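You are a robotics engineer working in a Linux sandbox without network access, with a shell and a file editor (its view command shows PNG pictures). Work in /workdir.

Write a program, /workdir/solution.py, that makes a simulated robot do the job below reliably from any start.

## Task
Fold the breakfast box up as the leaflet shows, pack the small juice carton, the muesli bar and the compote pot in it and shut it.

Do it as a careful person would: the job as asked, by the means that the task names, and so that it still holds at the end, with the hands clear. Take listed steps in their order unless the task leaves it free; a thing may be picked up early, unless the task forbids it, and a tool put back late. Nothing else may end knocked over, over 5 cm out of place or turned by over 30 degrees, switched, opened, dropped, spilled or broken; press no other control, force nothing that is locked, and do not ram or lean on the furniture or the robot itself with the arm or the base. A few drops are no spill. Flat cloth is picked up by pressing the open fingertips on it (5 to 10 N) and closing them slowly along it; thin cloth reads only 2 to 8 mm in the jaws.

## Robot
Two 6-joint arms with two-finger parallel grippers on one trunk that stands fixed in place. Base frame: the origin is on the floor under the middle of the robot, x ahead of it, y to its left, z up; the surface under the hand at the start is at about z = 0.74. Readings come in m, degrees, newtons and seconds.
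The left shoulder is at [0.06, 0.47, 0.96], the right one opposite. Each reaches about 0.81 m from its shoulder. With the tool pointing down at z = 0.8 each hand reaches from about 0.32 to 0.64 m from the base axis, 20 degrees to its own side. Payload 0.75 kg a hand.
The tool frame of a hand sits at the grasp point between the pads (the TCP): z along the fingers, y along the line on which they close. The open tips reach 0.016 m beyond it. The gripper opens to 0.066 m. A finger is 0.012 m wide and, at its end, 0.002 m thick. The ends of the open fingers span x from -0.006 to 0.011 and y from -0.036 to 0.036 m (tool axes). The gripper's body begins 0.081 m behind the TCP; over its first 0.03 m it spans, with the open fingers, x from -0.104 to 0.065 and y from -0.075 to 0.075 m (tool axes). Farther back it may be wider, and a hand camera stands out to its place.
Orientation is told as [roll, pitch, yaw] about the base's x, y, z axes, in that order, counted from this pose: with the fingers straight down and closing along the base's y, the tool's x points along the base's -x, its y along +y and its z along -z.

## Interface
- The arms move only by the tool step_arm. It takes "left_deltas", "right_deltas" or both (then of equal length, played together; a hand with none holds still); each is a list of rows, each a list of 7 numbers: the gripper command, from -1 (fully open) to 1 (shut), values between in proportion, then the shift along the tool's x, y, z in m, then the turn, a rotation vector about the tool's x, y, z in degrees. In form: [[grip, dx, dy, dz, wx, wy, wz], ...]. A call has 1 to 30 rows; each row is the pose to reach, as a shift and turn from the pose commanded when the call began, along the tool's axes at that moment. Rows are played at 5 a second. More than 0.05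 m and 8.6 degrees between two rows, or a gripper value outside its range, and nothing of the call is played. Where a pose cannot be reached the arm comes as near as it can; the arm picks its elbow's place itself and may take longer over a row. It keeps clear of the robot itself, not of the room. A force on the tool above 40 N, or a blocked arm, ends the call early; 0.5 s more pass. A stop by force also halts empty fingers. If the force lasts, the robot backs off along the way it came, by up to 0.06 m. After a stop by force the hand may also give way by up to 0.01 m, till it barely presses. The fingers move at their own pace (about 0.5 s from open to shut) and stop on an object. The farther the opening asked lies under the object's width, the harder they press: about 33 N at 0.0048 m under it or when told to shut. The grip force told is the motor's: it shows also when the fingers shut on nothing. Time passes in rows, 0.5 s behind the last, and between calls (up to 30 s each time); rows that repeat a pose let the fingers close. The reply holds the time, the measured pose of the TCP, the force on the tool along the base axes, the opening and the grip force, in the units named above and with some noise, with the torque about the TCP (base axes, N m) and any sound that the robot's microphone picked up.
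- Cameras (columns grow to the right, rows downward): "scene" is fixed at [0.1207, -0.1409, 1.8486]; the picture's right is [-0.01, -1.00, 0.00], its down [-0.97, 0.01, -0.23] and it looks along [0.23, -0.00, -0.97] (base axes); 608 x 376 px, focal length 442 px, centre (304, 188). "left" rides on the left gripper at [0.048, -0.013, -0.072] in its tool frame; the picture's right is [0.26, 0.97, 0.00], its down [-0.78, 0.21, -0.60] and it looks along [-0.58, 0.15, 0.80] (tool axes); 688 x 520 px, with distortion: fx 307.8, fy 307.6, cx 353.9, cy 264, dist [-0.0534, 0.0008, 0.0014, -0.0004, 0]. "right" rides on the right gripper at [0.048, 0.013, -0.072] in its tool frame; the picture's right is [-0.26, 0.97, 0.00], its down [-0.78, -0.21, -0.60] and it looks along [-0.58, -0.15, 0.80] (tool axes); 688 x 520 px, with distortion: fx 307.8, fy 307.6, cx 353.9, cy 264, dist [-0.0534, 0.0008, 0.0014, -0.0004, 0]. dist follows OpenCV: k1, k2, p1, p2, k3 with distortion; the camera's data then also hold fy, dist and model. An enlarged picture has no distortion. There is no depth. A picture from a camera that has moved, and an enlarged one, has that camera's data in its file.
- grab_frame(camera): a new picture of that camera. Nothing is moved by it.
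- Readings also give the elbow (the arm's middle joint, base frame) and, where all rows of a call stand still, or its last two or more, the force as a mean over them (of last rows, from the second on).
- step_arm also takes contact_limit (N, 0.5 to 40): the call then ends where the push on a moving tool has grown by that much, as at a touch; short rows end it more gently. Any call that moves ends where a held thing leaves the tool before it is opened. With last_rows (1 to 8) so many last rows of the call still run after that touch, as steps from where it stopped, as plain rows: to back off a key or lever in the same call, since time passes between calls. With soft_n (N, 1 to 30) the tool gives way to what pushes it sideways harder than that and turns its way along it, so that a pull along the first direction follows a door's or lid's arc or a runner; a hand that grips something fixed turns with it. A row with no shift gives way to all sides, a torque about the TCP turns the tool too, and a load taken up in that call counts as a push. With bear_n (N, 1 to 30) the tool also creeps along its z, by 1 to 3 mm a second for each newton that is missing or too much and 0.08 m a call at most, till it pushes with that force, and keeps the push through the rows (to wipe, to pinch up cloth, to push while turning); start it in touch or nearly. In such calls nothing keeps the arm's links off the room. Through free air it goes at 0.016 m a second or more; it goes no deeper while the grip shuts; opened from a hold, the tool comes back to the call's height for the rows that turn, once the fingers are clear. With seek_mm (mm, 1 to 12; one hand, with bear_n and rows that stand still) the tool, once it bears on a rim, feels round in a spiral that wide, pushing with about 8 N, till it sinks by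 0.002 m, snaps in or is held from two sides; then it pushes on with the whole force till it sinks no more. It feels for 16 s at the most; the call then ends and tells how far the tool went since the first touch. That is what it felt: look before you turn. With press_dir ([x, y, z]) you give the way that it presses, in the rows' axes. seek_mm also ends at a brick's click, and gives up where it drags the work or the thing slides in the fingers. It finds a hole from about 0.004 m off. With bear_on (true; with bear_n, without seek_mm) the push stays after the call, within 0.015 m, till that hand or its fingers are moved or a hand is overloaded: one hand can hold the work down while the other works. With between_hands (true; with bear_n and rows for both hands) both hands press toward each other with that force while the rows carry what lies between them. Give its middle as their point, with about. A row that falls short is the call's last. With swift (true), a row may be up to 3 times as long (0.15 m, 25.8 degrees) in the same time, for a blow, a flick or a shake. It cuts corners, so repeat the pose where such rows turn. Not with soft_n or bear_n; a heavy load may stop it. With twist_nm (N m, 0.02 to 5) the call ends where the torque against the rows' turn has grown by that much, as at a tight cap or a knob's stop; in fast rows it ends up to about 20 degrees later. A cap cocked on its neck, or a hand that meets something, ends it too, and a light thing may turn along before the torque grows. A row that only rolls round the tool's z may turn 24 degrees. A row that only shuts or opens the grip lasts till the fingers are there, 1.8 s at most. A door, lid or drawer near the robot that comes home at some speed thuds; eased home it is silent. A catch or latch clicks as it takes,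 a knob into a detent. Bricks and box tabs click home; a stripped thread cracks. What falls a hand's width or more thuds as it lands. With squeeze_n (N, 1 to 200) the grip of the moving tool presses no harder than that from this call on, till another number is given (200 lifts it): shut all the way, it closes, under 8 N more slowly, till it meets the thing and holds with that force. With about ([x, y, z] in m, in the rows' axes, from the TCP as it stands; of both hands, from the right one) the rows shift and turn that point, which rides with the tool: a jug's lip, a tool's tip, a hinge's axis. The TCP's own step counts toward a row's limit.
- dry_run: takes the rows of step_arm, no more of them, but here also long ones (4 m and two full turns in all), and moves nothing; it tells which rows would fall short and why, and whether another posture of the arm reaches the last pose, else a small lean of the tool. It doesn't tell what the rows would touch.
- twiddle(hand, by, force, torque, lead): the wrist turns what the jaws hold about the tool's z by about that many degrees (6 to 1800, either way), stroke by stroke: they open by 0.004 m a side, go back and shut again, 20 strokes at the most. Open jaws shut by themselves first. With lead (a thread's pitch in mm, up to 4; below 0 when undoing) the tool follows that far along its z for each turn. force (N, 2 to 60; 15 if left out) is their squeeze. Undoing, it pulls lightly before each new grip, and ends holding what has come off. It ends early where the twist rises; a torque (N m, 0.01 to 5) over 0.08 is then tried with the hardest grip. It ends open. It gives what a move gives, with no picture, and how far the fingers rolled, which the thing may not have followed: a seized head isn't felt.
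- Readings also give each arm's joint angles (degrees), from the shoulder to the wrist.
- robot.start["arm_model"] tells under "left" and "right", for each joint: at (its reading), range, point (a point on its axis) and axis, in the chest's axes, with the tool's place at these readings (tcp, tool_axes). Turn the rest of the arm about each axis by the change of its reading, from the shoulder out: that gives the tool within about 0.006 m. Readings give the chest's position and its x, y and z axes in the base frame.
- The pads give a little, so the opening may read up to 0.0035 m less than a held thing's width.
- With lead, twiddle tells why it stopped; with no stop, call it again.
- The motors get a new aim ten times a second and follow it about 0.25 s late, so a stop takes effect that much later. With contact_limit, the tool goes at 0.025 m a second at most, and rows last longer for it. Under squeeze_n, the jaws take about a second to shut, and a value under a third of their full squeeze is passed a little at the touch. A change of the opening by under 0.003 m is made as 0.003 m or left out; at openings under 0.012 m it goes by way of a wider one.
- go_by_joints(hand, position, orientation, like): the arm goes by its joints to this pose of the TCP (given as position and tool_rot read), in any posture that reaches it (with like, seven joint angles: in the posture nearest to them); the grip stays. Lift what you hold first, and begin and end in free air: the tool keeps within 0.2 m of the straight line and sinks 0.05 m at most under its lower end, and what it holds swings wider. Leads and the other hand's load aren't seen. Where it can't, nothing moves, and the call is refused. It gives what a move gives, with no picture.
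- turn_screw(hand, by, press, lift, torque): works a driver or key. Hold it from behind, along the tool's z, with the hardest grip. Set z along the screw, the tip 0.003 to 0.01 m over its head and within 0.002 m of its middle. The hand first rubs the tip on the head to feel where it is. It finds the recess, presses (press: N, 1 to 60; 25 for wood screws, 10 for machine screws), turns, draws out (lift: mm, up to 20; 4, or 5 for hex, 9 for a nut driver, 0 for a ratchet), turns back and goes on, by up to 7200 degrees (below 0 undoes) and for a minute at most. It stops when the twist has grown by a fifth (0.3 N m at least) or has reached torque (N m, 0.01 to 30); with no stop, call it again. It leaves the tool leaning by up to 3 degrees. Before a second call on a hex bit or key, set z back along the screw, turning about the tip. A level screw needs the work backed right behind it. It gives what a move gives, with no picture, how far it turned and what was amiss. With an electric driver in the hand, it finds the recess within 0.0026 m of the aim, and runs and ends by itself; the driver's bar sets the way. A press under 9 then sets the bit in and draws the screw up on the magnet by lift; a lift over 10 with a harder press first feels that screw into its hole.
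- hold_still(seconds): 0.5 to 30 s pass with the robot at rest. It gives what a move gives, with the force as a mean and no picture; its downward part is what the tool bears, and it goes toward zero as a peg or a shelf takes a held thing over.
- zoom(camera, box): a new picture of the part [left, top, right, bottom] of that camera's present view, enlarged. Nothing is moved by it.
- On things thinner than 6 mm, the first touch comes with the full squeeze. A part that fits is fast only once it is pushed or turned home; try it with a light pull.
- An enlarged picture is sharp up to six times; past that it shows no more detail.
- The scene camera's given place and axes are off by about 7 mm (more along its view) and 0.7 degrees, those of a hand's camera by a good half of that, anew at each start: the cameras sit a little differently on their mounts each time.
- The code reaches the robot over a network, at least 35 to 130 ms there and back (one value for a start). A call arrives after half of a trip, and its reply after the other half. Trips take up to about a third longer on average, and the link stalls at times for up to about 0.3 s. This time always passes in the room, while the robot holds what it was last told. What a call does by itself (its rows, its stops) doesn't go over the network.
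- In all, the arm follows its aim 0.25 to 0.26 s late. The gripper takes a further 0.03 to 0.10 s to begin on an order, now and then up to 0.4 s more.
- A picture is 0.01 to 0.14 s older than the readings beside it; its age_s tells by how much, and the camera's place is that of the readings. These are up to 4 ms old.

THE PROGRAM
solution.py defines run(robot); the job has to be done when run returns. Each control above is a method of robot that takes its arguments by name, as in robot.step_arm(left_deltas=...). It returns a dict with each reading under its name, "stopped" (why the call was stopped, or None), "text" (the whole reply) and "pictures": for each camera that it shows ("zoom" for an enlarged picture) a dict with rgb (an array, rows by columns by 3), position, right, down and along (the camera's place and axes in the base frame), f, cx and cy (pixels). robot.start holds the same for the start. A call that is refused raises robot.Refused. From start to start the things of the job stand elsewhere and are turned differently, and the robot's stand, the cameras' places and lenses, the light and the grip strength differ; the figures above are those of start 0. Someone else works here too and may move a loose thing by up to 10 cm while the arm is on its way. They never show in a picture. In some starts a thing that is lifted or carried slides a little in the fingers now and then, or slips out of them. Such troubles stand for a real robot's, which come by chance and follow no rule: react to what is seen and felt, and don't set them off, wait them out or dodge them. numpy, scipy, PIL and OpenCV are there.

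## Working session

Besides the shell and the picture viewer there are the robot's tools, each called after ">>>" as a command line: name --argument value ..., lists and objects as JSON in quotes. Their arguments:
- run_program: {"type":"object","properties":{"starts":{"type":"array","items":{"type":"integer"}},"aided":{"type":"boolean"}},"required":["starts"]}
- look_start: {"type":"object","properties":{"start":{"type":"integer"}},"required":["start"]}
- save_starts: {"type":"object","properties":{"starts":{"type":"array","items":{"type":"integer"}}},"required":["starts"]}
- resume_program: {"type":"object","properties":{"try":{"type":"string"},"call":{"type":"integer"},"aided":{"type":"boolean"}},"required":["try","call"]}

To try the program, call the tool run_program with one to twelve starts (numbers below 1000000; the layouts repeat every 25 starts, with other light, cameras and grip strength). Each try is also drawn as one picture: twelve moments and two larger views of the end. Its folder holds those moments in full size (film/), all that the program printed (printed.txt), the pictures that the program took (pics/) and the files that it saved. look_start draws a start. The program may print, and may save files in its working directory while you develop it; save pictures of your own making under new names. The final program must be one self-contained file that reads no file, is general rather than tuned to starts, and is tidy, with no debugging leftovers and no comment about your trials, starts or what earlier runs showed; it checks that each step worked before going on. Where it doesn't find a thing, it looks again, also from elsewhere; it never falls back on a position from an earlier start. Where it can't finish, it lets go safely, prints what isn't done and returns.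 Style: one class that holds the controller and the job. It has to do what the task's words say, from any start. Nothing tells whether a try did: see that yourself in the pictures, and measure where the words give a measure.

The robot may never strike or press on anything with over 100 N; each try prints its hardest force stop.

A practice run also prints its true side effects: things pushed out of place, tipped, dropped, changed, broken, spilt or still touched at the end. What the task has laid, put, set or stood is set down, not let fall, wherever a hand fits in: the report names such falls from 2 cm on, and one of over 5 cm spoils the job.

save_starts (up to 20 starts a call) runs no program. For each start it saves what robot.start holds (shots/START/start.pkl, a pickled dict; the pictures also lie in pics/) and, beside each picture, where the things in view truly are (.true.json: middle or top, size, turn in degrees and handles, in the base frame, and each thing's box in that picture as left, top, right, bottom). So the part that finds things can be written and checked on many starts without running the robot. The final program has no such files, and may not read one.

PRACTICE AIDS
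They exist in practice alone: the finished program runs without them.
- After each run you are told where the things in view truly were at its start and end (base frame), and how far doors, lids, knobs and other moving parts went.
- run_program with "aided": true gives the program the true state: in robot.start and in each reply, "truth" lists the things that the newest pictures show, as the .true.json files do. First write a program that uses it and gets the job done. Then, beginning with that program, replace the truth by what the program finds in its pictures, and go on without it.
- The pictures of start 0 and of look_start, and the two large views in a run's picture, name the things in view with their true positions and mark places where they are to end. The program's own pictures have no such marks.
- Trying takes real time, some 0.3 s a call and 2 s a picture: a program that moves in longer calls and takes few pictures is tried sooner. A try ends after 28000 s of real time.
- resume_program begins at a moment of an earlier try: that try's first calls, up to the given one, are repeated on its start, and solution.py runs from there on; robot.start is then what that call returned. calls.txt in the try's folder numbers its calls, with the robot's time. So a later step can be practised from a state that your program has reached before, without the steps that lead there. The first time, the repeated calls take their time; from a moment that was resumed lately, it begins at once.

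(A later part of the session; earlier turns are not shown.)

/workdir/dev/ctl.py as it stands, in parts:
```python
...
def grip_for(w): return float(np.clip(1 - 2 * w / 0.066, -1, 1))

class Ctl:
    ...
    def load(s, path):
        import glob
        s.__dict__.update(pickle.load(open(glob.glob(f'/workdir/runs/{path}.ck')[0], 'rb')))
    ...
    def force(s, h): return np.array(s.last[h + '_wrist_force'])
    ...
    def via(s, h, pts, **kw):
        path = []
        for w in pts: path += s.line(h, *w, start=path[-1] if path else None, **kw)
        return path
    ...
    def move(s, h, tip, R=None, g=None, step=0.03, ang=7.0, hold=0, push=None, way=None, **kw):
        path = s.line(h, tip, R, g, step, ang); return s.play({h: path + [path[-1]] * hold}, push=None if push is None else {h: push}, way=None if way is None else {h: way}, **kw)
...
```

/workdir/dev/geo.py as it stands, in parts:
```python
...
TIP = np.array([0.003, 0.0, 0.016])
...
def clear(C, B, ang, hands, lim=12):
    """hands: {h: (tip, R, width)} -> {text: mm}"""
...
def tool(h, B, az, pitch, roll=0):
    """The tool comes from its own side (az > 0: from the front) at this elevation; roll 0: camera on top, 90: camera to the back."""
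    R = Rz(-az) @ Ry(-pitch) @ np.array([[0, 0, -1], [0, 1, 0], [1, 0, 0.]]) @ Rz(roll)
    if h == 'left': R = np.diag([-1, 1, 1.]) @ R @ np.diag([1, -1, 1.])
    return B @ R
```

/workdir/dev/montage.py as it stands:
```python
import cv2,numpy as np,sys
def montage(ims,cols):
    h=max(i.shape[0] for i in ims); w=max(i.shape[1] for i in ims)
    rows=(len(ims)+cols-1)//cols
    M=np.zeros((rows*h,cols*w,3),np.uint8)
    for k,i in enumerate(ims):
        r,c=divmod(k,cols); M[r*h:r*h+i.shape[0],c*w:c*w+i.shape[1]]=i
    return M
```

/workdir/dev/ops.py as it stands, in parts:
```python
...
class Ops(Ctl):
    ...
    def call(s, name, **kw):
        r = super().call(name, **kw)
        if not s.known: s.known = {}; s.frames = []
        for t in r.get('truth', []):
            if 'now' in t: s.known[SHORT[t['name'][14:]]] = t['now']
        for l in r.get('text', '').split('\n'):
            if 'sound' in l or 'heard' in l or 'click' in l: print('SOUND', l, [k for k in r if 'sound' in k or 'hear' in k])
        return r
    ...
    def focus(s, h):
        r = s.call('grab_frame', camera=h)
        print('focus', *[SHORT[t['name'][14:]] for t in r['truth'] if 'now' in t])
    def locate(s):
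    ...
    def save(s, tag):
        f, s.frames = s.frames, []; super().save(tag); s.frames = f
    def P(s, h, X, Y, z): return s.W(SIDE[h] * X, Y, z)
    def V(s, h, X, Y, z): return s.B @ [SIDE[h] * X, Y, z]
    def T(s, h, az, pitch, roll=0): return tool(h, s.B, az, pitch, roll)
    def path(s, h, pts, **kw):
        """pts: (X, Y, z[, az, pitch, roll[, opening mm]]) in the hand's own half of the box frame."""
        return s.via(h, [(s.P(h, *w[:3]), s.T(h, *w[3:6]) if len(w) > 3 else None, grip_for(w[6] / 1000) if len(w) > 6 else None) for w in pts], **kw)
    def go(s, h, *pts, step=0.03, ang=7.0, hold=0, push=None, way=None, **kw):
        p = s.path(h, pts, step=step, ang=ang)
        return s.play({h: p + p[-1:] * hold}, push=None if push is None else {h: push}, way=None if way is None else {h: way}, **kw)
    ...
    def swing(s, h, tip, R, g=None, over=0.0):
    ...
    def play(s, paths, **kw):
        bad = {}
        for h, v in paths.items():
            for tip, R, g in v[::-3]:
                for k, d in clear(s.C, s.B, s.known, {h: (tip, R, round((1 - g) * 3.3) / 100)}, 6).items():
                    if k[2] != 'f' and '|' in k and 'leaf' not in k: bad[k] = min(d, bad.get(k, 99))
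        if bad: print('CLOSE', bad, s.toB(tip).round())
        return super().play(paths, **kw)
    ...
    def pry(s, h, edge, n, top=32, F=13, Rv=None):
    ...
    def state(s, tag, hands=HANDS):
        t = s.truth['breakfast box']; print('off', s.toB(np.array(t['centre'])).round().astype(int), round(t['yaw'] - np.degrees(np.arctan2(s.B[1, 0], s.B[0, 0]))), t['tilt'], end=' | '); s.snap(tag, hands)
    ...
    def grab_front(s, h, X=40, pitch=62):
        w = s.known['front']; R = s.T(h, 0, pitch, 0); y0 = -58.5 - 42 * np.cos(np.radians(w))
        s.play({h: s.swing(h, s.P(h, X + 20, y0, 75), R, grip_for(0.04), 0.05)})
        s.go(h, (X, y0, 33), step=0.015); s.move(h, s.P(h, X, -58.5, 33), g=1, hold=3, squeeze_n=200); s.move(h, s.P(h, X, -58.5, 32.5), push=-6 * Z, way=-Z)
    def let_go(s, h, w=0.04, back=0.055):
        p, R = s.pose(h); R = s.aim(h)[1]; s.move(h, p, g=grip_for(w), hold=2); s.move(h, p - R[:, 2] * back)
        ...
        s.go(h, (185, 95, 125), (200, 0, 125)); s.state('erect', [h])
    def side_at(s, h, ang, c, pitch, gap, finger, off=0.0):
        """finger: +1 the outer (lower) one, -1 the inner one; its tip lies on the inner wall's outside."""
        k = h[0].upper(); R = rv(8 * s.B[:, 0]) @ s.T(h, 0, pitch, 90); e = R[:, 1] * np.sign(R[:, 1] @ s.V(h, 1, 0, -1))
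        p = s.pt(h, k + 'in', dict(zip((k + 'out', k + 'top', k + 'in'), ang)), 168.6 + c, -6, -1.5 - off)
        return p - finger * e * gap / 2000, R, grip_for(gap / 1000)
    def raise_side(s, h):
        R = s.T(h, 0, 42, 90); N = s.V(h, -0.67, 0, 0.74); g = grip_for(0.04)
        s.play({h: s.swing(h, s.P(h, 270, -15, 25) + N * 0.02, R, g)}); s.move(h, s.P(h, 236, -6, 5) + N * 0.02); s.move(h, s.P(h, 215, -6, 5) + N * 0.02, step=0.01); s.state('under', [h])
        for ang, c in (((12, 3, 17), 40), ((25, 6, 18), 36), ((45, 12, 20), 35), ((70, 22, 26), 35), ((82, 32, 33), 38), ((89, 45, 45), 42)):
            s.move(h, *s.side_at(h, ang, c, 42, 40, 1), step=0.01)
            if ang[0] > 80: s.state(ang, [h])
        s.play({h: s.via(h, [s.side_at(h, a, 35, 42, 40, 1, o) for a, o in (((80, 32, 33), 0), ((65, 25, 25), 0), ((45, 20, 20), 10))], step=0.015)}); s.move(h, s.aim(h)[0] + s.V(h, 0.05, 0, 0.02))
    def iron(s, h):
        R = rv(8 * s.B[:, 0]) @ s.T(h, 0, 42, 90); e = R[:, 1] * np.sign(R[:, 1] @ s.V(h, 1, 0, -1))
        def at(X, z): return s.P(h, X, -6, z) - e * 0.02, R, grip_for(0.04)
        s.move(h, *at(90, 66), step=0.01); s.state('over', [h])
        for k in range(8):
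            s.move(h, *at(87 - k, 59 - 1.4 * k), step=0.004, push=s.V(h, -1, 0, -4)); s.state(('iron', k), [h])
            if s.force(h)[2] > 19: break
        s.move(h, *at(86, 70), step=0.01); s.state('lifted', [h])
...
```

>>> resume_program --try "043_start14" --call 308 --aided true

```text
start 14: the program ran to its end; ended at 513 s after 30 calls; force stops 5, the hardest at 49 N; side effects: takeaway front is still touched; picture: runs/047_start14/film.png
truly, at the start (base frame, m): breakfast box middle [0.292, 0.058, 0.741], turned -88.0 degrees; small juice carton middle [0.486, -0.257, 0.756], turned 114.0 degrees; breakfast box inside top [0.296, 0.058, 0.742], turned -88.0 degrees; muesli bar middle [0.459, 0.269, 0.749], turned 77.0 degrees; compote pot middle [0.666, -0.156, 0.757], turned 39.0 degrees; breakfast box right outer wall middle [0.297, -0.077, 0.741], turned to 0.0 degrees (shut 90.0, open 0.0); breakfast box right wall top middle [0.298, -0.108, 0.741], turned to 0.0 degrees (shut 90.0, open 0.0); breakfast box left outer wall middle [0.288, 0.193, 0.741], turned to 0.0 degrees (shut 90.0, open 0.0); breakfast box right inner wall middle [0.299, -0.139, 0.741], turned to 0.0 degrees (shut 90.0, open 0.0); breakfast box right front ear middle [0.211, -0.074, 0.741], turned to -0.0 degrees (shut 90.0, open 0.0); breakfast box left back ear middle [0.374, 0.19, 0.741], turned to 0.0 degrees (shut 90.0, open 0.0); breakfast box left wall top middle [0.287, 0.224, 0.741], turned to 0.0 degrees (shut 90.0, open 0.0); breakfast box left inner wall middle [0.286, 0.255, 0.741], turned to 0.0 degrees (shut 90.0, open 0.0); breakfast box right back ear middle [0.383, -0.069, 0.741], turned to 0.0 degrees (shut 90.0, open 0.0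); breakfast box left front ear middle [0.202, 0.184, 0.741], turned to -0.0 degrees (shut 90.0, open 0.0); breakfast box back wall middle [0.38, 0.061, 0.741], turned to -0.0 degrees (shut 90.0, open 0.0)
truly, at the end (base frame, m): breakfast box middle [0.398, 0.009, 0.742], turned -89.0 degrees; breakfast box inside top [0.402, 0.009, 0.743], turned -89.0 degrees; muesli bar middle [0.331, 0.45, 0.749], turned -180.0 degrees; compote pot middle [0.442, -0.453, 0.757], turned 18.0 degrees; breakfast box front wall middle [0.34, 0.008, 0.771], turned to 89.9 degrees (shut 90.0, open 0.0); breakfast box left front ear middle [0.365, 0.111, 0.769], turned to 91.2 degrees (shut 90.0, open 0.0); breakfast box right inner wall middle [0.401, -0.113, 0.815], turned to 18.8 degrees (shut 90.0, open 0.0); breakfast box right lid wing middle [0.464, -0.109, 0.86], turned to 1.5 degrees (shut 90.0, open 0.0); breakfast box left back ear middle [0.432, 0.112, 0.77], turned to 91.2 degrees (shut 90.0, open 0.0); breakfast box left outer wall middle [0.397, 0.144, 0.741], turned to 0.6 degrees (shut 90.0, open 0.0); breakfast box right wall top middle [0.401, -0.132, 0.791], turned to 59.3 degrees (shut 90.0, open 0.0); breakfast box right front ear middle [0.367, -0.095, 0.77], turned to 89.5 degrees (shut 90.0, open 0.0); breakfast box lid middle [0.463, 0.01, 0.857], turned to 1.1 degrees (shut 90.0, open 0.0); breakfast box right back ear middle [0.434, -0.094, 0.771], turned to 89.3 degrees (shut 90.0, open 0.0); breakfast box back wall middle [0.459, 0.01, 0.771], turned to 86.7 degrees (shut 90.0, open 0.0); breakfast box right outer wall middle [0.4, -0.115, 0.766], turned to 51.4 degrees (shut 90.0, open 0.0)
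truly, parts that move: breakfast box right outer wall turns from 90 (shut) to 0 (open) degrees: 0 at the start, 0 to 90.6 on the way, 51.4 at the end; breakfast box right wall top turns from 90 (shut) to 0 (open) degrees: 0 at the start, 0 to 103.2 on the way, 59.3 at the end; breakfast box left outer wall turns from 90 (shut) to 0 (open) degrees: 0 at the start, 0 to 0.6 on the way, 0.6 at the end; breakfast box right inner wall turns from 90 (shut) to 0 (open) degrees: 0 at the start, -1.5 to 64.4 on the way, 18.8 at the end; breakfast box right front ear turns from 90 (shut) to 0 (open) degrees: -0 at the start, -0 to 160.7 on the way, 89.5 at the end; breakfast box left back ear turns from 90 (shut) to 0 (open) degrees: 0 at the start, 0 to 91.3 on the way, 91.2 at the end; breakfast box left wall top turns from 90 (shut) to 0 (open) degrees: 0 at the start, -0.3 to 0 on the way, -0.3 at the end; breakfast box left inner wall turns from 90 (shut) to 0 (open) degrees: 0 at the start, 0 to 0.3 on the way, 0.3 at the end
 90 Rtop 103 back 87
off [-1  0  1] 0 0 | ('iron', 4) r[72 -5 71]F[13 -9 18] Rin 39 Rout 91 Rtop 103 back 87
off [-1  0  1] 0 0 | ('iron', 5) r[71 -4 71]F[15 -9 21] Rin 39 Rout 91 Rtop 103 back 87
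off [-1  0  1] 0 0 | lifted r[74 -9 86]F[-6  8 -8] Rin 40 Rout 61 Rtop 64 back 87
off [-1  0  1] 0 0 | rest r[216  -4  98]F[ 6 -7  1] Rin 39 Rout 52 Rtop 58 back 87
off [-1  0  1] 0 0 | (105, 98) r[136  -6  98]F[ 9 -6  1] Rin 39 Rout 52 Rtop 58 back 87
off [-1  0  1] 0 0 | (104, 72) r[134  -5  73]F[-2  2  4] Rin 40 Rout 51 Rtop 61 back 87
off [-1  1  1] 0 0 | (93, 52) r[122  -5  61]F[ 12 -10  15] Rin 53 Rout 59 Rtop 62 back 88
off [-3  3  1] 1 0 | (90, 40) r[115  -1  59]F[ 18 -12  28] Rin 62 Rout 64 Rtop 53 back 90
off [-4  3  1] 1 0 | (88, 38) r[107  -1  59]F[ 21 -15  26] Rin 64 Rout 65 Rtop 51 back 91
STOPPED stopped in row 1 (right hand): the force on the tool passed its limit at 40 N (the readings are from after the stop); the commanded pose is now the measured one
off [-6  6  1] 2 0 | (83, 31) r[102   3  60]F[-9  8  2] Rin 53 Rout 65 Rtop 61 back 90
STOPPED stopped in row 4 (right hand): the force on the tool passed its limit at 40 N (the readings are from after the stop); the commanded pose is now the measured one
off [-9 11  1] 2 0 | (81, 22) r[92  8 60]F[-2  0  3] Rin 13 Rout 73 Rtop 92 back 88
STOPPED stopped in row 4 (right hand): the force on the tool passed its limit at 40 N (the readings are from after the stop); the commanded pose is now the measured one
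off [-11  12   1] 2 0 | (88, 17) r[90  9 61]F[ 4 -3  3] Rin 6 Rout 78 Rtop 96 back 87
STOPPED stopped in row 4 (right hand): the force on the tool passed its limit at 46 N (the readings are from after the stop); the commanded pose is now the measured one
0.0119 0.4
off [-11  13   1] 2 0 | squeezed r[89  9 61]F[ 4 -3  4] Rin 2 Rout 82 Rtop 98 back 87
STOPPED stopped in row 4 (right hand): the force on the tool passed its limit at 49 N (the readings are from after the stop); the commanded pose is now the measured one
off [-14  16   1] 2 0 | open r[85 13 61]F[ 3 -2  4] Rout 74 Rtop 102 back 87
0.0 23.4
off [-14  16   1] 2 0 | squeezed r[80 12 59]F[ 7 -4 26] Rin 24 Rout 90 Rtop 88 back 90
off [-9 11  1] 1 0 | open r[73  5 55]F[ 2 -4 24] Rin 46 Rout 89 Rtop 102 back 90
CLOSE {'r.cam|tuck': -1} [93. -3. 43.]
off [-12  16   2] 2 1 | up r[ 72   8 133]F[ 0  1 -6] Rin 19 Rout 51 Rtop 59 back 87
focus front Lfear Rin Rwing Lbear Lout Rtop Rfear lid Rbear back Rout
CHECKPOINT F call 338
None 215.06510663032532
```

```bash
cd /workdir; cat > dev/t6.py <<'E'
from geo import *
C=np.array([0.385,0,0.74]); B=Rz(-90)
ang=dict(front=90,back=87,Rfear=90,Rbear=90,Rout=90,Rtop=90,Rin=60)
for h in ('right',):
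  for pitch,lean,X,z,gap in ((42,0,215,5,40),(42,0,150,50,40),(42,8,84,56,40),(42,15,84,56,40),(42,20,84,56,40),(42,10,107,38,60),(55,15,107,38,52),(66,20,107,38,45),(78,22,107,38,38),(90,22,107,38,30),(90,22,107,15,20),(90,20,106,15,6),(90,25,106,15,6)):
    R=tool(h,B,0,pitch,-90); R=R@Ry(lean*np.sign((R@Ry(5))[:,2]@B[:,1]))
    e=R[:,1]*np.sign(R[:,1]@(B@[1,0,-1]))
    tip=C+B@np.array([X,-2,z])/1000-e*gap/2000
    print(pitch,lean,X,z,ik(h,tip-R@TIP,R).round(),clear(C,B,ang,{h:(tip,R,gap/1000),'left':(C+B@[-.04,-.0585,.033],tool('left',B,0,62,0),0.002)}))
E
cd dev; python t6.py
```

```text
42 0 215 5 [ 18.  34. 121.  84.  45. -56.] {'l.f+|front': 0, 'l.f+|Lfear': 12, 'l.f+b|front': 5, 'l.f+b|Lfear': 11, 'l.f-|front': 0, 'l.f-|Lfear': 12, 'l.f-b|front': 5, 'l.f-b|Lfear': 11}
42 0 150 50 [ 28.  29. 116.  81.  42. -40.] {'l.f+|front': 0, 'l.f+|Lfear': 12, 'l.f+b|front': 5, 'l.f+b|Lfear': 11, 'l.f-|front': 0, 'l.f-|Lfear': 12, 'l.f-b|front': 5, 'l.f-b|Lfear': 11}
42 8 84 56 [ 39.  29. 113.  96.  29. -43.] {'r.f-|Rfear': 11, 'r.f-|Rout': 2, 'r.f-|Rtop': 0, 'r.f-|Rin': 0, 'r.d405|Rwing': 1, 'l.f+|front': 0, 'l.f+|Lfear': 12, 'l.f+b|front': 5, 'l.f+b|Lfear': 11, 'l.f-|front': 0, 'l.f-|Lfear': 12, 'l.f-b|front': 5, 'l.f-b|Lfear': 11}
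42 15 84 56 [ 42.  28. 117. 117.  24. -62.] {'r.f-|Rfear': 9, 'r.f-|Rout': 1, 'r.f-|Rtop': 0, 'r.f-|Rin': 0, 'r.d405|Rwing': 10, 'l.f+|front': 0, 'l.f+|Lfear': 12, 'l.f+b|front': 5, 'l.f+b|Lfear': 11, 'l.f-|front': 0, 'l.f-|Lfear': 12, 'l.f-b|front': 5, 'l.f-b|Lfear': 11}
42 20 84 56 [ 45.  27. 120. 137.  22. -79.] {'r.f-|Rfear': 8, 'r.f-|Rout': 1, 'r.f-|Rtop': -1, 'r.f-|Rin': -1, 'l.f+|front': 0, 'l.f+|Lfear': 12, 'l.f+b|front': 5, 'l.f+b|Lfear': 11, 'l.f-|front': 0, 'l.f-|Lfear': 12, 'l.f-b|front': 5, 'l.f-b|Lfear': 11}
42 10 107 38 [ 38.  29. 117. 105.  29. -53.] {'r.f-|Rfear': 2, 'r.f-|Rbear': 4, 'r.f-|Rout': 0, 'r.d405|Rwing': 8, 'l.f+|front': 0, 'l.f+|Lfear': 12, 'l.f+b|front': 5, 'l.f+b|Lfear': 11, 'l.f-|front': 0, 'l.f-|Lfear': 12, 'l.f-b|front': 5, 'l.f-b|Lfear': 11}
55 15 107 38 [ 44.  27. 114.  78.  13. -25.] {'r.f-|Rfear': 2, 'r.f-|Rbear': 4, 'r.f-|Rout': 0, 'r.d405|Rwing': 5, 'l.f+|front': 0, 'l.f+|Lfear': 12, 'l.f+b|front': 5, 'l.f+b|Lfear': 11, 'l.f-|front': 0, 'l.f-|Lfear': 12, 'l.f-b|front': 5, 'l.f-b|Lfear': 11}
66 20 107 38 [ 50.  28. 111.  -5.  11.  59.] {'r.f-|Rfear': 2, 'r.f-|Rbear': 4, 'r.f-|Rout': 0, 'r.f-|Rtop': 9, 'r.d405|Rwing': 10, 'l.f+|front': 0, 'l.f+|Lfear': 12, 'l.f+b|front': 5, 'l.f+b|Lfear': 11, 'l.f-|front': 0, 'l.f-|Lfear': 12, 'l.f-b|front': 5, 'l.f-b|Lfear': 11}
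78 22 107 38 [ 54.  30. 104. -26.  26.  78.] {'r.f-|Rfear': 2, 'r.f-|Rbear': 4, 'r.f-|Rout': 0, 'r.f-|Rtop': 5, 'r.f-|Rin': 10, 'r.d405|lid': 7, 'r.d405|tuck': 7, 'r.d405|Rwing': 9, 'l.f+|front': 0, 'l.f+|Lfear': 12, 'l.f+b|front': 5, 'l.f+b|Lfear': 11, 'l.f-|front': 0, 'l.f-|Lfear': 12, 'l.f-b|front': 5, 'l.f-b|Lfear': 11}
90 22 107 38 [ 57.  35.  95. -28.  41.  77.] {'r.f+|Rin': 8, 'r.f-|Rfear': 3, 'r.f-|Rbear': 3, 'r.f-|Rout': 0, 'r.f-|Rtop': 1, 'r.f-|Rin': 5, 'r.d405|lid': 7, 'r.d405|tuck': 7, 'r.d405|Rwing': 7, 'l.f+|front': 0, 'l.f+|Lfear': 12, 'l.f+b|front': 5, 'l.f+b|Lfear': 11, 'l.f-|front': 0, 'l.f-|Lfear': 12, 'l.f-b|front': 5, 'l.f-b|Lfear': 11}
90 22 107 15 [ 57.  37.  96. -31.  38.  80.] {'r.f+|floor': 11, 'r.f+|Rin': -1, 'r.f+b|Rin': 12, 'r.f-|floor': 11, 'r.f-|Rfear': 3, 'r.f-|Rbear': 3, 'r.f-|Rout': 0, 'r.f-|Rtop': 1, 'r.f-|Rin': 5, 'r.f-b|Rfear': 4, 'r.f-b|Rout': 1, 'r.f-b|Rtop': 1, 'r.f-b|Rin': 5, 'r.d405|lid': 6, 'r.d405|Rwing': 6, 'l.f+|front': 0, 'l.f+|Lfear': 12, 'l.f+b|front': 5, 'l.f+b|Lfear': 11, 'l.f-|front': 0, 'l.f-|Lfear': 12, 'l.f-b|front': 5, 'l.f-b|Lfear': 11}
90 20 106 15 [ 56.  37.  97. -27.  38.  76.] {'r.f+|floor': 12, 'r.f+|Rfear': 3, 'r.f+|Rbear': 3, 'r.f+|Rout': 5, 'r.f+|Rtop': 0, 'r.f+|Rin': -1, 'r.f+b|Rfear': 5, 'r.f+b|Rout': 5, 'r.f+b|Rtop': 1, 'r.f+b|Rin': 1, 'r.f-|floor': 12, 'r.f-|Rfear': 2, 'r.f-|Rbear': 2, 'r.f-|Rout': -1, 'r.f-|Rtop': 0, 'r.f-|Rin': 4, 'r.f-b|Rfear': 4, 'r.f-b|Rout': 1, 'r.f-b|Rtop': 1, 'r.f-b|Rin': 5, 'r.d405|lid': 1, 'r.d405|tuck': 12, 'r.d405|Rwing': 1, 'l.f+|front': 0, 'l.f+|Lfear': 12, 'l.f+b|front': 5, 'l.f+b|Lfear': 11, 'l.f-|front': 0, 'l.f-|Lfear': 12, 'l.f-b|front': 5, 'l.f-b|Lfear': 11}
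90 25 106 15 [ 57.  36.  99. -37.  36.  86.] {'r.f+|floor': 11, 'r.f+|Rfear': 3, 'r.f+|Rbear': 3, 'r.f+|Rout': 5, 'r.f+|Rtop': 0, 'r.f+|Rin': -1, 'r.f+b|front': 10, 'r.f+b|Rfear': 3, 'r.f+b|Rout': 5, 'r.f+b|Rtop': 0, 'r.f+b|Rin': -1, 'r.f-|floor': 11, 'r.f-|Rfear': 2, 'r.f-|Rbear': 2, 'r.f-|Rout': -1, 'r.f-|Rtop': 0, 'r.f-|Rin': 4, 'r.f-b|front': 10, 'r.f-b|Rfear': 2, 'r.f-b|Rout': -1, 'r.f-b|Rtop': 0, 'r.f-b|Rin': 4, 'l.f+|front': 0, 'l.f+|Lfear': 12, 'l.f+b|front': 5, 'l.f+b|Lfear': 11, 'l.f-|front': 0, 'l.f-|Lfear': 12, 'l.f-b|front': 5, 'l.f-b|Lfear': 11}
```

```bash
cd /workdir; cat > dev/t6.py <<'E'
from geo import *
C=np.array([0.385,0,0.74]); B=Rz(-90)
ang=dict(front=90,back=89,Rfear=90,Rbear=90,Rout=90,Rtop=90,Rin=60)
for h in ('right',):
  for pitch,lean,X,Y,z,gap in ((42,0,215,-20,5,40),(42,0,150,-20,50,40),(42,3,120,-20,85,40),(42,6,90,-20,85,40),(42,6,84,-20,56,40),(42,6,107,-24,38,60),(50,8,107,-26,38,55),(58,11,107,-28,38,50),(66,13,107,-28,38,45),(78,15,107,-26,38,38),(90,17,107,-22,38,30),(90,20,107,-12,15,20),(90,20,106,-12,15,6),(90,20,106,-12,18,6)):
    R=tool(h,B,0,pitch,-90); R=R@Ry(lean*np.sign((R@Ry(5))[:,2]@B[:,1]))
    e=R[:,1]*np.sign(R[:,1]@(B@[1,0,-1]))
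    tip=C+B@np.array([X,Y,z])/1000-e*gap/2000
    print(pitch,lean,X,z,ik(h,tip-R@TIP,R).round(),{k:v for k,v in clear(C,B,ang,{h:(tip,R,gap/1000),'left':(C+B@[-.04,-.0585,.033],tool('left',B,0,62,0),0.002)},15).items() if k[0]!='l' and not (k[2]=='f' and '|R' in k)})
E
cd dev; python t6.py
```

```text
42 0 215 5 [ 19.  32. 125.  88.  45. -59.] {}
42 0 150 50 [ 29.  27. 120.  85.  41. -43.] {}
42 3 120 85 [ 34.  22. 118.  83.  36. -34.] {}
42 6 90 85 [ 39.  23. 116.  88.  30. -35.] {}
42 6 84 56 [ 40.  28. 115.  96.  30. -43.] {'r.d405|Rwing': 1}
42 6 107 38 [ 38.  28. 118. 100.  31. -49.] {'r.d405|Rwing': 5}
50 8 107 38 [ 42.  27. 117.  86.  22. -34.] {'r.d405|Rwing': 0}
58 11 107 38 [ 46.  26. 115.  59.  15.  -5.] {'r.d405|Rwing': 3}
66 13 107 38 [ 50.  27. 111.  17.  16.  37.] {'r.d405|Rwing': 7}
78 15 107 38 [ 54.  29. 104. -11.  29.  64.] {'r.d405|lid': 9, 'r.d405|tuck': 10, 'r.d405|Rwing': 9}
90 17 107 38 [ 57.  34.  95. -21.  43.  72.] {'r.d405|lid': 9, 'r.d405|tuck': 12, 'r.d405|Rwing': 9}
90 20 107 15 [ 57.  37.  97. -27.  39.  77.] {'r.f+|floor': 12, 'r.f+|front': 14, 'r.f+b|front': 10, 'r.f-|floor': 12, 'r.f-|front': 14, 'r.f-b|front': 10, 'r.d405|lid': 6, 'r.d405|Rwing': 6}
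90 20 106 15 [ 57.  36.  98. -28.  38.  78.] {'r.f+|floor': 12, 'r.f+|front': 14, 'r.f+b|front': 10, 'r.f-|floor': 12, 'r.f-|front': 14, 'r.f-b|front': 10, 'r.d405|lid': 6, 'r.d405|Rwing': 6}
90 20 106 18 [ 57.  35.  98. -28.  38.  77.] {'r.f+|floor': 15, 'r.f+|front': 14, 'r.f+b|front': 12, 'r.f-|floor': 15, 'r.f-|front': 14, 'r.f-b|front': 12, 'r.d405|lid': 6, 'r.d405|tuck': 14, 'r.d405|Rwing': 6}
```

```bash
cd /workdir
python - <<'E'
import re
t=open('dev/ops.py').read()
i=t.index("    def iron")
t=t[:i]+'''    def fork(s, h, X, Y, z, pitch=42, lean=8, gap=40):
        """The outer (lower) fingertip at (X, Y, z)."""
        R = s.T(h, 0, pitch, -90); R = R @ Ry(lean * np.sign((R @ Ry(5))[:, 2] @ s.B[:, 1])); e = R[:, 1] * np.sign(R[:, 1] @ s.V(h, 1, 0, -1))
        return s.P(h, X, Y, z) - e * gap / 2000, R, grip_for(gap / 1000)
    def iron(s, h):
        s.move(h, *s.fork(h, 90, -20, 66, 42, 10), step=0.01); s.state('over', [h])
        for k in range(8):
            s.move(h, *s.fork(h, 87 - k, -20, 59 - 1.4 * k, 42, 10), step=0.004, push=s.V(h, -1, 0, -4)); s.state(('iron', k), [h])
            if s.force(h)[2] > 16: break
        s.move(h, *s.fork(h, 90, -20, 68, 42, 10), step=0.01)
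    def roll_side(s, h):
        k = h[0].upper()
        s.play({h: s.via(h, [s.fork(h, *w) for w in ((120, -20, 68, 42, 8), (152, -20, 58, 42, 8, 64), (152, -20, 42, 42, 8, 64), (132, -22, 30, 42, 8, 64), (107, -24, 36, 42, 8, 64))], step=0.012)}); s.state('upright', [h])
        for w in ((107, -26, 38, 50, 11, 55), (107, -28, 38, 66, 14, 45), (107, -26, 38, 78, 16, 38), (107, -22, 38, 90, 18, 30), (107, -12, 16, 90, 21, 22)):
            s.move(h, *s.fork(h, *w), step=0.012, ang=3); s.state(w[2:4], [h])
        for sq in (10, 200):
            p, R, _ = s.fork(h, 106.5, -12, 15, 90, 21, 6)
            s.move(h, p, R, g=1, hold=4, squeeze_n=sq); print(s.last[h + '_width'], s.last[h + '_grasp_force']); s.state('squeezed', [h])
            s.move(h, *s.fork(h, 112, -12, 16, 90, 21, 30), hold=2); s.state('open', [h])
            if sum(s.known[k + n] for n in ('out', 'top', 'in')) > 262: return True
'''
open('dev/ops.py','w').write(t)
E
cat > solution.py <<'E'
import sys; sys.path.insert(0,'/workdir/dev')
from ops import *
def run(robot):
    t0=time.time(); s=Ops(robot); s.load('043*/E'); h,g='right','left'; s.only=('back','Rin','Rout','Rtop')
    s.play({h: s.swing(h, *s.fork(h,185,-20,60,42,0))}); s.focus(h)
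    s.play({h: s.via(h,[s.fork(h,*w) for w in ((145,-20,64,42,3),(118,-20,70,42,6),(95,-20,70,42,10))],step=0.01)})
    s.iron(h)
    ok=s.roll_side(h); s.move(h,*s.fork(h,112,-30,80,90,21,30)); s.state('up',[h]); s.focus(h); s.save('F'); print(ok,time.time()-t0)
E
```

```text
(no output)
```

>>> resume_program --try "043_start14" --call 308 --aided true

```text
start 14: the program ran to its end; ended at 495 s after 23 calls; force stops 0; side effects: takeaway front is still touched; takeaway right side is still touched; takeaway right roll is still touched; takeaway right inner is still touched; picture: runs/048_start14/film.png
truly, at the start (base frame, m): breakfast box middle [0.292, 0.058, 0.741], turned -88.0 degrees; small juice carton middle [0.486, -0.257, 0.756], turned 114.0 degrees; breakfast box inside top [0.296, 0.058, 0.742], turned -88.0 degrees; muesli bar middle [0.459, 0.269, 0.749], turned 77.0 degrees; compote pot middle [0.666, -0.156, 0.757], turned 39.0 degrees; breakfast box right outer wall middle [0.297, -0.077, 0.741], turned to 0.0 degrees (shut 90.0, open 0.0); breakfast box right wall top middle [0.298, -0.108, 0.741], turned to 0.0 degrees (shut 90.0, open 0.0); breakfast box left outer wall middle [0.288, 0.193, 0.741], turned to 0.0 degrees (shut 90.0, open 0.0); breakfast box right inner wall middle [0.299, -0.139, 0.741], turned to 0.0 degrees (shut 90.0, open 0.0); breakfast box right front ear middle [0.211, -0.074, 0.741], turned to -0.0 degrees (shut 90.0, open 0.0); breakfast box left back ear middle [0.374, 0.19, 0.741], turned to 0.0 degrees (shut 90.0, open 0.0); breakfast box left wall top middle [0.287, 0.224, 0.741], turned to 0.0 degrees (shut 90.0, open 0.0); breakfast box left inner wall middle [0.286,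 0.255, 0.741], turned to 0.0 degrees (shut 90.0, open 0.0); breakfast box right back ear middle [0.383, -0.069, 0.741], turned to 0.0 degrees (shut 90.0, open 0.0); breakfast box left front ear middle [0.202, 0.184, 0.741], turned to -0.0 degrees (shut 90.0, open 0.0); breakfast box back wall middle [0.38, 0.061, 0.741], turned to -0.0 degrees (shut 90.0, open 0.0)
truly, at the end (base frame, m): breakfast box middle [0.374, -0.021, 0.765], turned -94.0 degrees; breakfast box inside top [0.378, -0.021, 0.766], turned -94.0 degrees; muesli bar middle [0.331, 0.45, 0.749], turned -180.0 degrees; compote pot middle [0.442, -0.453, 0.757], turned 18.0 degrees; breakfast box right front ear middle [0.334, -0.115, 0.81], turned to 89.2 degrees (shut 90.0, open 0.0); breakfast box right inner wall middle [0.365, -0.104, 0.839], turned to 122.2 degrees (shut 90.0, open 0.0); breakfast box right outer wall middle [0.365, -0.127, 0.815], turned to 73.1 degrees (shut 90.0, open 0.0); breakfast box right wall top middle [0.362, -0.13, 0.846], turned to -8.6 degrees (shut 90.0, open 0.0); breakfast box front wall middle [0.316, -0.011, 0.79], turned to 91.7 degrees (shut 90.0, open 0.0); breakfast box left back ear middle [0.414, 0.083, 0.775], turned to 91.1 degrees (shut 90.0, open 0.0); breakfast box left outer wall middle [0.384, 0.112, 0.745], turned to 11.4 degrees (shut 90.0, open 0.0); breakfast box right lid wing middle [0.422, -0.118, 0.907], turned to 1.5 degrees (shut 90.0, open 0.0); breakfast box back wall middle [0.432, -0.019, 0.797], turned to 88.4 degrees (shut 90.0, open 0.0); breakfast box left wall top middle [0.386, 0.143, 0.745], turned to -0.3 degrees (shut 90.0, open 0.0); breakfast box lid middle [0.432, -0.002, 0.882], turned to -1.2 degrees (shut 90.0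, open 0.0); breakfast box left lid wing middle [0.441, 0.115, 0.86], turned to -0.1 degrees (shut 90.0, open 0.0)
truly, parts that move: breakfast box right outer wall turns from 90 (shut) to 0 (open) degrees: 0 at the start, 0 to 90.5 on the way, 73.1 at the end; breakfast box right wall top turns from 90 (shut) to 0 (open) degrees: 0 at the start, -30.6 to 103 on the way, -8.6 at the end; breakfast box left outer wall turns from 90 (shut) to 0 (open) degrees: 0 at the start, 0 to 11.4 on the way, 11.4 at the end; breakfast box right inner wall turns from 90 (shut) to 0 (open) degrees: 0 at the start, 0 to 136.4 on the way, 122.2 at the end; breakfast box right front ear turns from 90 (shut) to 0 (open) degrees: -0 at the start, -0 to 90.6 on the way, 89.2 at the end; breakfast box left back ear turns from 90 (shut) to 0 (open) degrees: 0 at the start, 0 to 91.3 on the way, 91.1 at the end; breakfast box left wall top turns from 90 (shut) to 0 (open) degrees: 0 at the start, -0.3 to 0 on the way, -0.3 at the end; breakfast box left inner wall turns from 90 (shut) to 0 (open) degrees: 0 at the start, 0 to 0 on the way, 0 at the end
focus Rin front Rtop Lfear Rout Rfear Lbear Lout Rwing Rbear back Ltop
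off [0 0 1] 0 0 | over r[ 77 -17  82]F[ 7 -4  6] Rin 65 Rout 90 Rtop 24 back 87
off [0 0 1] 0 0 | ('iron', 0) r[ 74 -17  74]F[ 7 -5 10] Rin 51 Rout 90 Rtop 70 back 87
off [0 0 1] 0 0 | ('iron', 1) r[ 72 -17  73]F[ 5 -3 10] Rin 39 Rout 90 Rtop 81 back 87
CLOSE {'r.d405|Rwing': 5} [ 72. -20.  71.]
off [0 0 1] 0 0 | ('iron', 2) r[ 72 -17  72]F[0 4 9] Rin 39 Rout 90 Rtop 87 back 87
CLOSE {'r.d405|Rwing': 4} [ 71. -20.  70.]
off [0 0 1] 0 0 | ('iron', 3) r[ 72 -16  71]F[ 2  2 12] Rin 39 Rout 90 Rtop 102 back 87
CLOSE {'r.d405|Rwing': 2} [ 70. -20.  68.]
off [0 0 1] 0 0 | ('iron', 4) r[ 72 -16  71]F[10 -5 18] Rin 39 Rout 90 Rtop 103 back 87
off [-4  3  1] 1 0 | upright r[ 99 -15  55]F[ 16 -10   8] Rin 55 Rout 58 Rtop 32 back 87
CLOSE {'r.d405|Rwing': 6} [ 86. -26.  56.]
off [-5  5  2] 1 1 | (38, 50) r[ 99 -15  48]F[  3   6 -10] Rin 97 Rout 55 Rtop 5 back 87
off [-3  2  3] -1 2 | (38, 66) r[ 94 -21  45]F[10 -4  0] Rin 136 Rout 65 Rtop -31 back 87
off [-2  2  4] -1 3 | (38, 78) r[ 92 -22  42]F[10 -4  3] Rin 124 Rout 71 Rtop -12 back 87
off [-1  1  6] -1 5 | (38, 90) r[ 88 -22  40]F[ 6 -4  1] Rin 117 Rout 79 Rtop -3 back 90
CLOSE {'r.d405|lid': 4, 'r.d405|Rwing': 3} [ 96. -12.  16.]
off [-2  3  1] 0 0 | (16, 90) r[ 83 -13  35]F[ 4 -7 28] Rin 126 Rout 83 Rtop -13 back 92
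CLOSE {'r.d405|lid': 3, 'r.d405|Rwing': 2} [104. -12.  15.]
0.051 9.3
off [-2  3  1] -1 0 | squeezed r[ 87 -14  26]F[-17   5   1] Rin 113 Rout 79 Rtop 3 back 91
CLOSE {'r.d405|lid': 4, 'r.d405|Rwing': 3} [ 97. -12.  16.]
off [-2  3  1] -1 0 | open r[ 86 -14  26]F[ 7 -8 12] Rin 114 Rout 80 Rtop 2 back 92
CLOSE {'r.d405|lid': 3, 'r.d405|Rwing': 2} [104. -12.  15.]
0.0498 30.1
off [-2  3  1] -1 0 | squeezed r[ 86 -13  25]F[-14   5  11] Rin 120 Rout 80 Rtop -3 back 92
CLOSE {'r.d405|lid': 3, 'r.d405|Rwing': 2} [ 97. -12.  16.]
off [-2  3  1] -1 0 | open r[ 86 -14  25]F[ 3 -4 12] Rin 119 Rout 80 Rtop -2 back 92
off [18 -6 25] -3 12 | up r[100 -31  68]F[-18  10 -19] Rin 122 Rout 73 Rtop -8 back 88
focus Rfear Rin Rout Rtop front Rbear Lfear Lbear Lout Rwing back Ltop
CHECKPOINT F call 331
None 184.0343689918518
```

```bash
cd /workdir; python - <<'E'
t=open('dev/ops.py').read()
t=t.replace("((120, -20, 68, 42, 8), (152, -20, 58, 42, 8, 64), (152, -20, 42, 42, 8, 64), (132, -22, 30, 42, 8, 64), (107, -24, 36, 42, 8, 64))","((120, -20, 68, 42, 8), (154, -20, 58, 42, 8), (154, -20, 38, 42, 8), (140, -22, 37, 42, 8), (125, -22, 44, 42, 8), (107, -24, 48, 42, 8))")
t=t.replace("((107, -26, 38, 50, 11, 55), (107, -28, 38, 66, 14, 45), (107, -26, 38, 78, 16, 38), (107, -22, 38, 90, 18, 30), (107, -12, 16, 90, 21, 22))","((108, -26, 47, 50, 11, 38), (108, -28, 44, 66, 14, 35), (108, -26, 41, 78, 16, 32), (108, -22, 36, 90, 18, 28), (108, -14, 16, 90, 21, 22))")
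t=t.replace("""        for k in range(8):
            s.move(h, *s.fork(h, 87 - k, -20, 59 - 1.4 * k, 42, 10)""","""        for k in range(2, 8):
            s.move(h, *s.fork(h, 87 - k, -20, 59 - 1.4 * k, 42, 10)""")
open('dev/ops.py','w').write(t)
E
```

```text
(no output)
```

>>> resume_program --try "043_start14" --call 308 --aided true

```text
start 14: the program ran to its end; ended at 495 s after 22 calls; force stops 0; side effects: takeaway front is still touched; picture: runs/049_start14/film.png
truly, at the start (base frame, m): breakfast box middle [0.292, 0.058, 0.741], turned -88.0 degrees; small juice carton middle [0.486, -0.257, 0.756], turned 114.0 degrees; breakfast box inside top [0.296, 0.058, 0.742], turned -88.0 degrees; muesli bar middle [0.459, 0.269, 0.749], turned 77.0 degrees; compote pot middle [0.666, -0.156, 0.757], turned 39.0 degrees; breakfast box right outer wall middle [0.297, -0.077, 0.741], turned to 0.0 degrees (shut 90.0, open 0.0); breakfast box right wall top middle [0.298, -0.108, 0.741], turned to 0.0 degrees (shut 90.0, open 0.0); breakfast box left outer wall middle [0.288, 0.193, 0.741], turned to 0.0 degrees (shut 90.0, open 0.0); breakfast box right inner wall middle [0.299, -0.139, 0.741], turned to 0.0 degrees (shut 90.0, open 0.0); breakfast box right front ear middle [0.211, -0.074, 0.741], turned to -0.0 degrees (shut 90.0, open 0.0); breakfast box left back ear middle [0.374, 0.19, 0.741], turned to 0.0 degrees (shut 90.0, open 0.0); breakfast box left wall top middle [0.287, 0.224, 0.741], turned to 0.0 degrees (shut 90.0, open 0.0); breakfast box left inner wall middle [0.286, 0.255, 0.741], turned to 0.0 degrees (shut 90.0, open 0.0); breakfast box right back ear middle [0.383, -0.069, 0.741], turned to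 0.0 degrees (shut 90.0, open 0.0); breakfast box left front ear middle [0.202, 0.184, 0.741], turned to -0.0 degrees (shut 90.0, open 0.0); breakfast box back wall middle [0.38, 0.061, 0.741], turned to -0.0 degrees (shut 90.0, open 0.0)
truly, at the end (base frame, m): breakfast box middle [0.385, 0.0, 0.741], turned -91.0 degrees; breakfast box inside top [0.389, 0.0, 0.742], turned -91.0 degrees; muesli bar middle [0.331, 0.45, 0.749], turned -180.0 degrees; compote pot middle [0.442, -0.453, 0.757], turned 18.0 degrees; breakfast box front wall middle [0.326, 0.0, 0.77], turned to 89.5 degrees (shut 90.0, open 0.0); breakfast box right wall top middle [0.384, -0.104, 0.799], turned to 82.6 degrees (shut 90.0, open 0.0); breakfast box right front ear middle [0.351, -0.104, 0.769], turned to 89.5 degrees (shut 90.0, open 0.0); breakfast box right inner wall middle [0.384, -0.101, 0.771], turned to 96.6 degrees (shut 90.0, open 0.0); breakfast box right outer wall middle [0.384, -0.106, 0.77], turned to 89.6 degrees (shut 90.0, open 0.0); breakfast box left back ear middle [0.421, 0.102, 0.77], turned to 91.2 degrees (shut 90.0, open 0.0); breakfast box right lid wing middle [0.447, -0.12, 0.858], turned to 1.5 degrees (shut 90.0, open 0.0); breakfast box left outer wall middle [0.387, 0.135, 0.741], turned to 0.2 degrees (shut 90.0, open 0.0); breakfast box back wall middle [0.445, -0.001, 0.77], turned to 86.5 degrees (shut 90.0, open 0.0); breakfast box left wall top middle [0.387, 0.166, 0.741], turned to -0.3 degrees (shut 90.0, open 0.0); breakfast box lid middle [0.449, -0.001, 0.856], turned to 1.2 degrees (shut 90.0, open 0.0); breakfast box left lid wing middle [0.451, 0.118, 0.858], turned to -0.1 degrees (shut 90.0, open 0.0)
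truly, parts that move: breakfast box right outer wall turns from 90 (shut) to 0 (open) degrees: 0 at the start, 0 to 90.6 on the way, 89.6 at the end; breakfast box right wall top turns from 90 (shut) to 0 (open) degrees: 0 at the start, 0 to 102.9 on the way, 82.6 at the end; breakfast box left outer wall turns from 90 (shut) to 0 (open) degrees: 0 at the start, 0 to 0.3 on the way, 0.2 at the end; breakfast box right inner wall turns from 90 (shut) to 0 (open) degrees: 0 at the start, 0 to 103.5 on the way, 96.6 at the end; breakfast box right front ear turns from 90 (shut) to 0 (open) degrees: -0 at the start, -0 to 92.3 on the way, 89.5 at the end; breakfast box left back ear turns from 90 (shut) to 0 (open) degrees: 0 at the start, 0 to 91.3 on the way, 91.2 at the end; breakfast box left wall top turns from 90 (shut) to 0 (open) degrees: 0 at the start, -0.3 to 0 on the way, -0.3 at the end; breakfast box left inner wall turns from 90 (shut) to 0 (open) degrees: 0 at the start, 0 to 0 on the way, 0 at the end
focus Rin front Rtop Lfear Rout Rfear Lbear Lout Rbear Rwing back Ltop
off [0 0 1] 0 0 | over r[ 77 -16  82]F[ 7 -4  6] Rin 65 Rout 90 Rtop 24 back 87
CLOSE {'r.d405|Rwing': 5} [ 72. -20.  71.]
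off [0 0 1] 0 0 | ('iron', 2) r[ 73 -16  71]F[ 9 -5 12] Rin 39 Rout 90 Rtop 102 back 87
CLOSE {'r.d405|Rwing': 4} [ 71. -20.  70.]
off [0 0 1] 0 0 | ('iron', 3) r[ 72 -16  71]F[ 4 -1 11] Rin 39 Rout 91 Rtop 102 back 87
CLOSE {'r.d405|Rwing': 2} [ 70. -20.  68.]
off [0 0 1] 0 0 | ('iron', 4) r[ 72 -16  70]F[ 8 -4 14] Rin 39 Rout 90 Rtop 103 back 87
CLOSE {'r.d405|Rwing': 1} [ 69. -20.  67.]
off [0 0 1] 0 0 | ('iron', 5) r[ 72 -15  70]F[13 -7 19] Rin 39 Rout 91 Rtop 103 back 87
off [0 0 1] 0 0 | upright r[ 96 -23  64]F[ 7 -5  4] Rin 40 Rout 87 Rtop 58 back 87
off [0 0 1] 0 0 | (47, 50) r[ 96 -24  60]F[ 1  0 -6] Rin 39 Rout 87 Rtop 58 back 87
off [0 0 1] 0 0 | (44, 66) r[ 93 -27  51]F[ 7 -6  3] Rin 40 Rout 89 Rtop 62 back 87
off [0 0 1] 0 0 | (41, 78) r[ 92 -26  45]F[ 9 -5  2] Rin 48 Rout 90 Rtop 74 back 87
off [0 0 1] 0 0 | (36, 90) r[ 94 -22  37]F[11 -6  4] Rin 56 Rout 90 Rtop 86 back 87
off [-1  1  1] 0 0 | (16, 90) r[ 96 -14  18]F[-3  1  4] Rin 66 Rout 89 Rtop 96 back 87
0.0137 8.0
off [-2  1  1] 0 0 | squeezed r[ 99 -14  17]F[-11   4  -2] Rin 86 Rout 89 Rtop 84 back 87
off [-2  1  1] 0 0 | open r[ 98 -11  18]F[ 9 -5  3] Rin 72 Rout 89 Rtop 87 back 87
0.0053 33.1
off [-3  3  1] 0 0 | squeezed r[101  -9  18]F[-12   7  -1] Rin 104 Rout 90 Rtop 77 back 87
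off [-3  3  1] 0 0 | open r[ 97 -12  16]F[ 9 -5  3] Rin 97 Rout 90 Rtop 82 back 86
off [-3  3  1] 0 0 | up r[ 95 -32  78]F[-10   6  -6] Rin 97 Rout 90 Rtop 82 back 86
focus front Rtop Lfear Rfear Rin Rout Rbear Lbear Rwing Lout back Ltop
CHECKPOINT F call 330
True 150.46550250053406
```

```bash
cd /workdir
tail -12 runs/049*/calls.txt | cut -c1-250
python - <<'E'
t=open('dev/ops.py').read()
i=t.index("    def side_at"); j=t.index("    def fork")
t=t[:i]+'''    def raise_side(s, h):
        s.play({h: s.via(h, [s.fork(h, *w) for w in ((262, -20, 40, 42, 0), (240, -20, 6, 42, 0))])}); s.move(h, *s.fork(h, 236, -20, 5, 42, 0)); s.move(h, *s.fork(h, 213, -20, 5, 42, 0), step=0.01); s.state('under', [h])
        s.play({h: s.via(h, [s.fork(h, *w) for w in ((200, -20, 32, 42, 0), (182, -20, 55, 42, 0), (150, -20, 70, 42, 3), (118, -20, 72, 42, 6), (95, -20, 70, 42, 10))], step=0.01)})
'''+t[j:]
t=t.replace("for sq in (10, 200):","for sq in (200, 200):")
t=t.replace("""            if 'sound' in l or 'heard' in l or 'click' in l: print('SOUND', l, [k for k in r if 'sound' in k or 'hear' in k])""","""            if not l.startswith(('left_', 'right_', 'time', 'chest', 'stopped')) and l and l not in s.__dict__.setdefault('said', []): s.said.append(l); print('SAID', l[:150])""")
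open('dev/ops.py','w').write(t)
E
cat > solution.py <<'E'
import sys; sys.path.insert(0,'/workdir/dev')
from ops import *
def run(robot):
    t0=time.time(); s=Ops(robot); s.load('049*/F'); h,g='right','left'
    s.go(h,(200,-40,110)); s.let_go(g); s.go(g,(200,-40,120)); h,g=g,h
    s.only=('back','front','L'); s.locate(); s.grab_front(g); s.locate()
    s.pry(h,s.P(h,226,-10,0),s.V(h,1,0,0),top=36); s.focus(h); s.only=('back','Lin','Lout','Ltop')
    s.raise_side(h); s.iron(h); ok=s.roll_side(h); s.move(h,*s.fork(h,112,-30,80,90,21,30)); s.go(h,(200,-40,110)); s.only=(); s.locate(); s.save('G'); print(ok,time.time()-t0)
E
```

```text
319 477.6 s step_arm
320 479.0 s step_arm
321 481.0 s step_arm
322 482.8 s step_arm
323 484.8 s step_arm
324 486.5 s step_arm
325 488.5 s step_arm
326 489.9 s step_arm
327 491.7 s step_arm
328 493.0 s step_arm
329 494.4 s step_arm
330 494.6 s grab_frame
```

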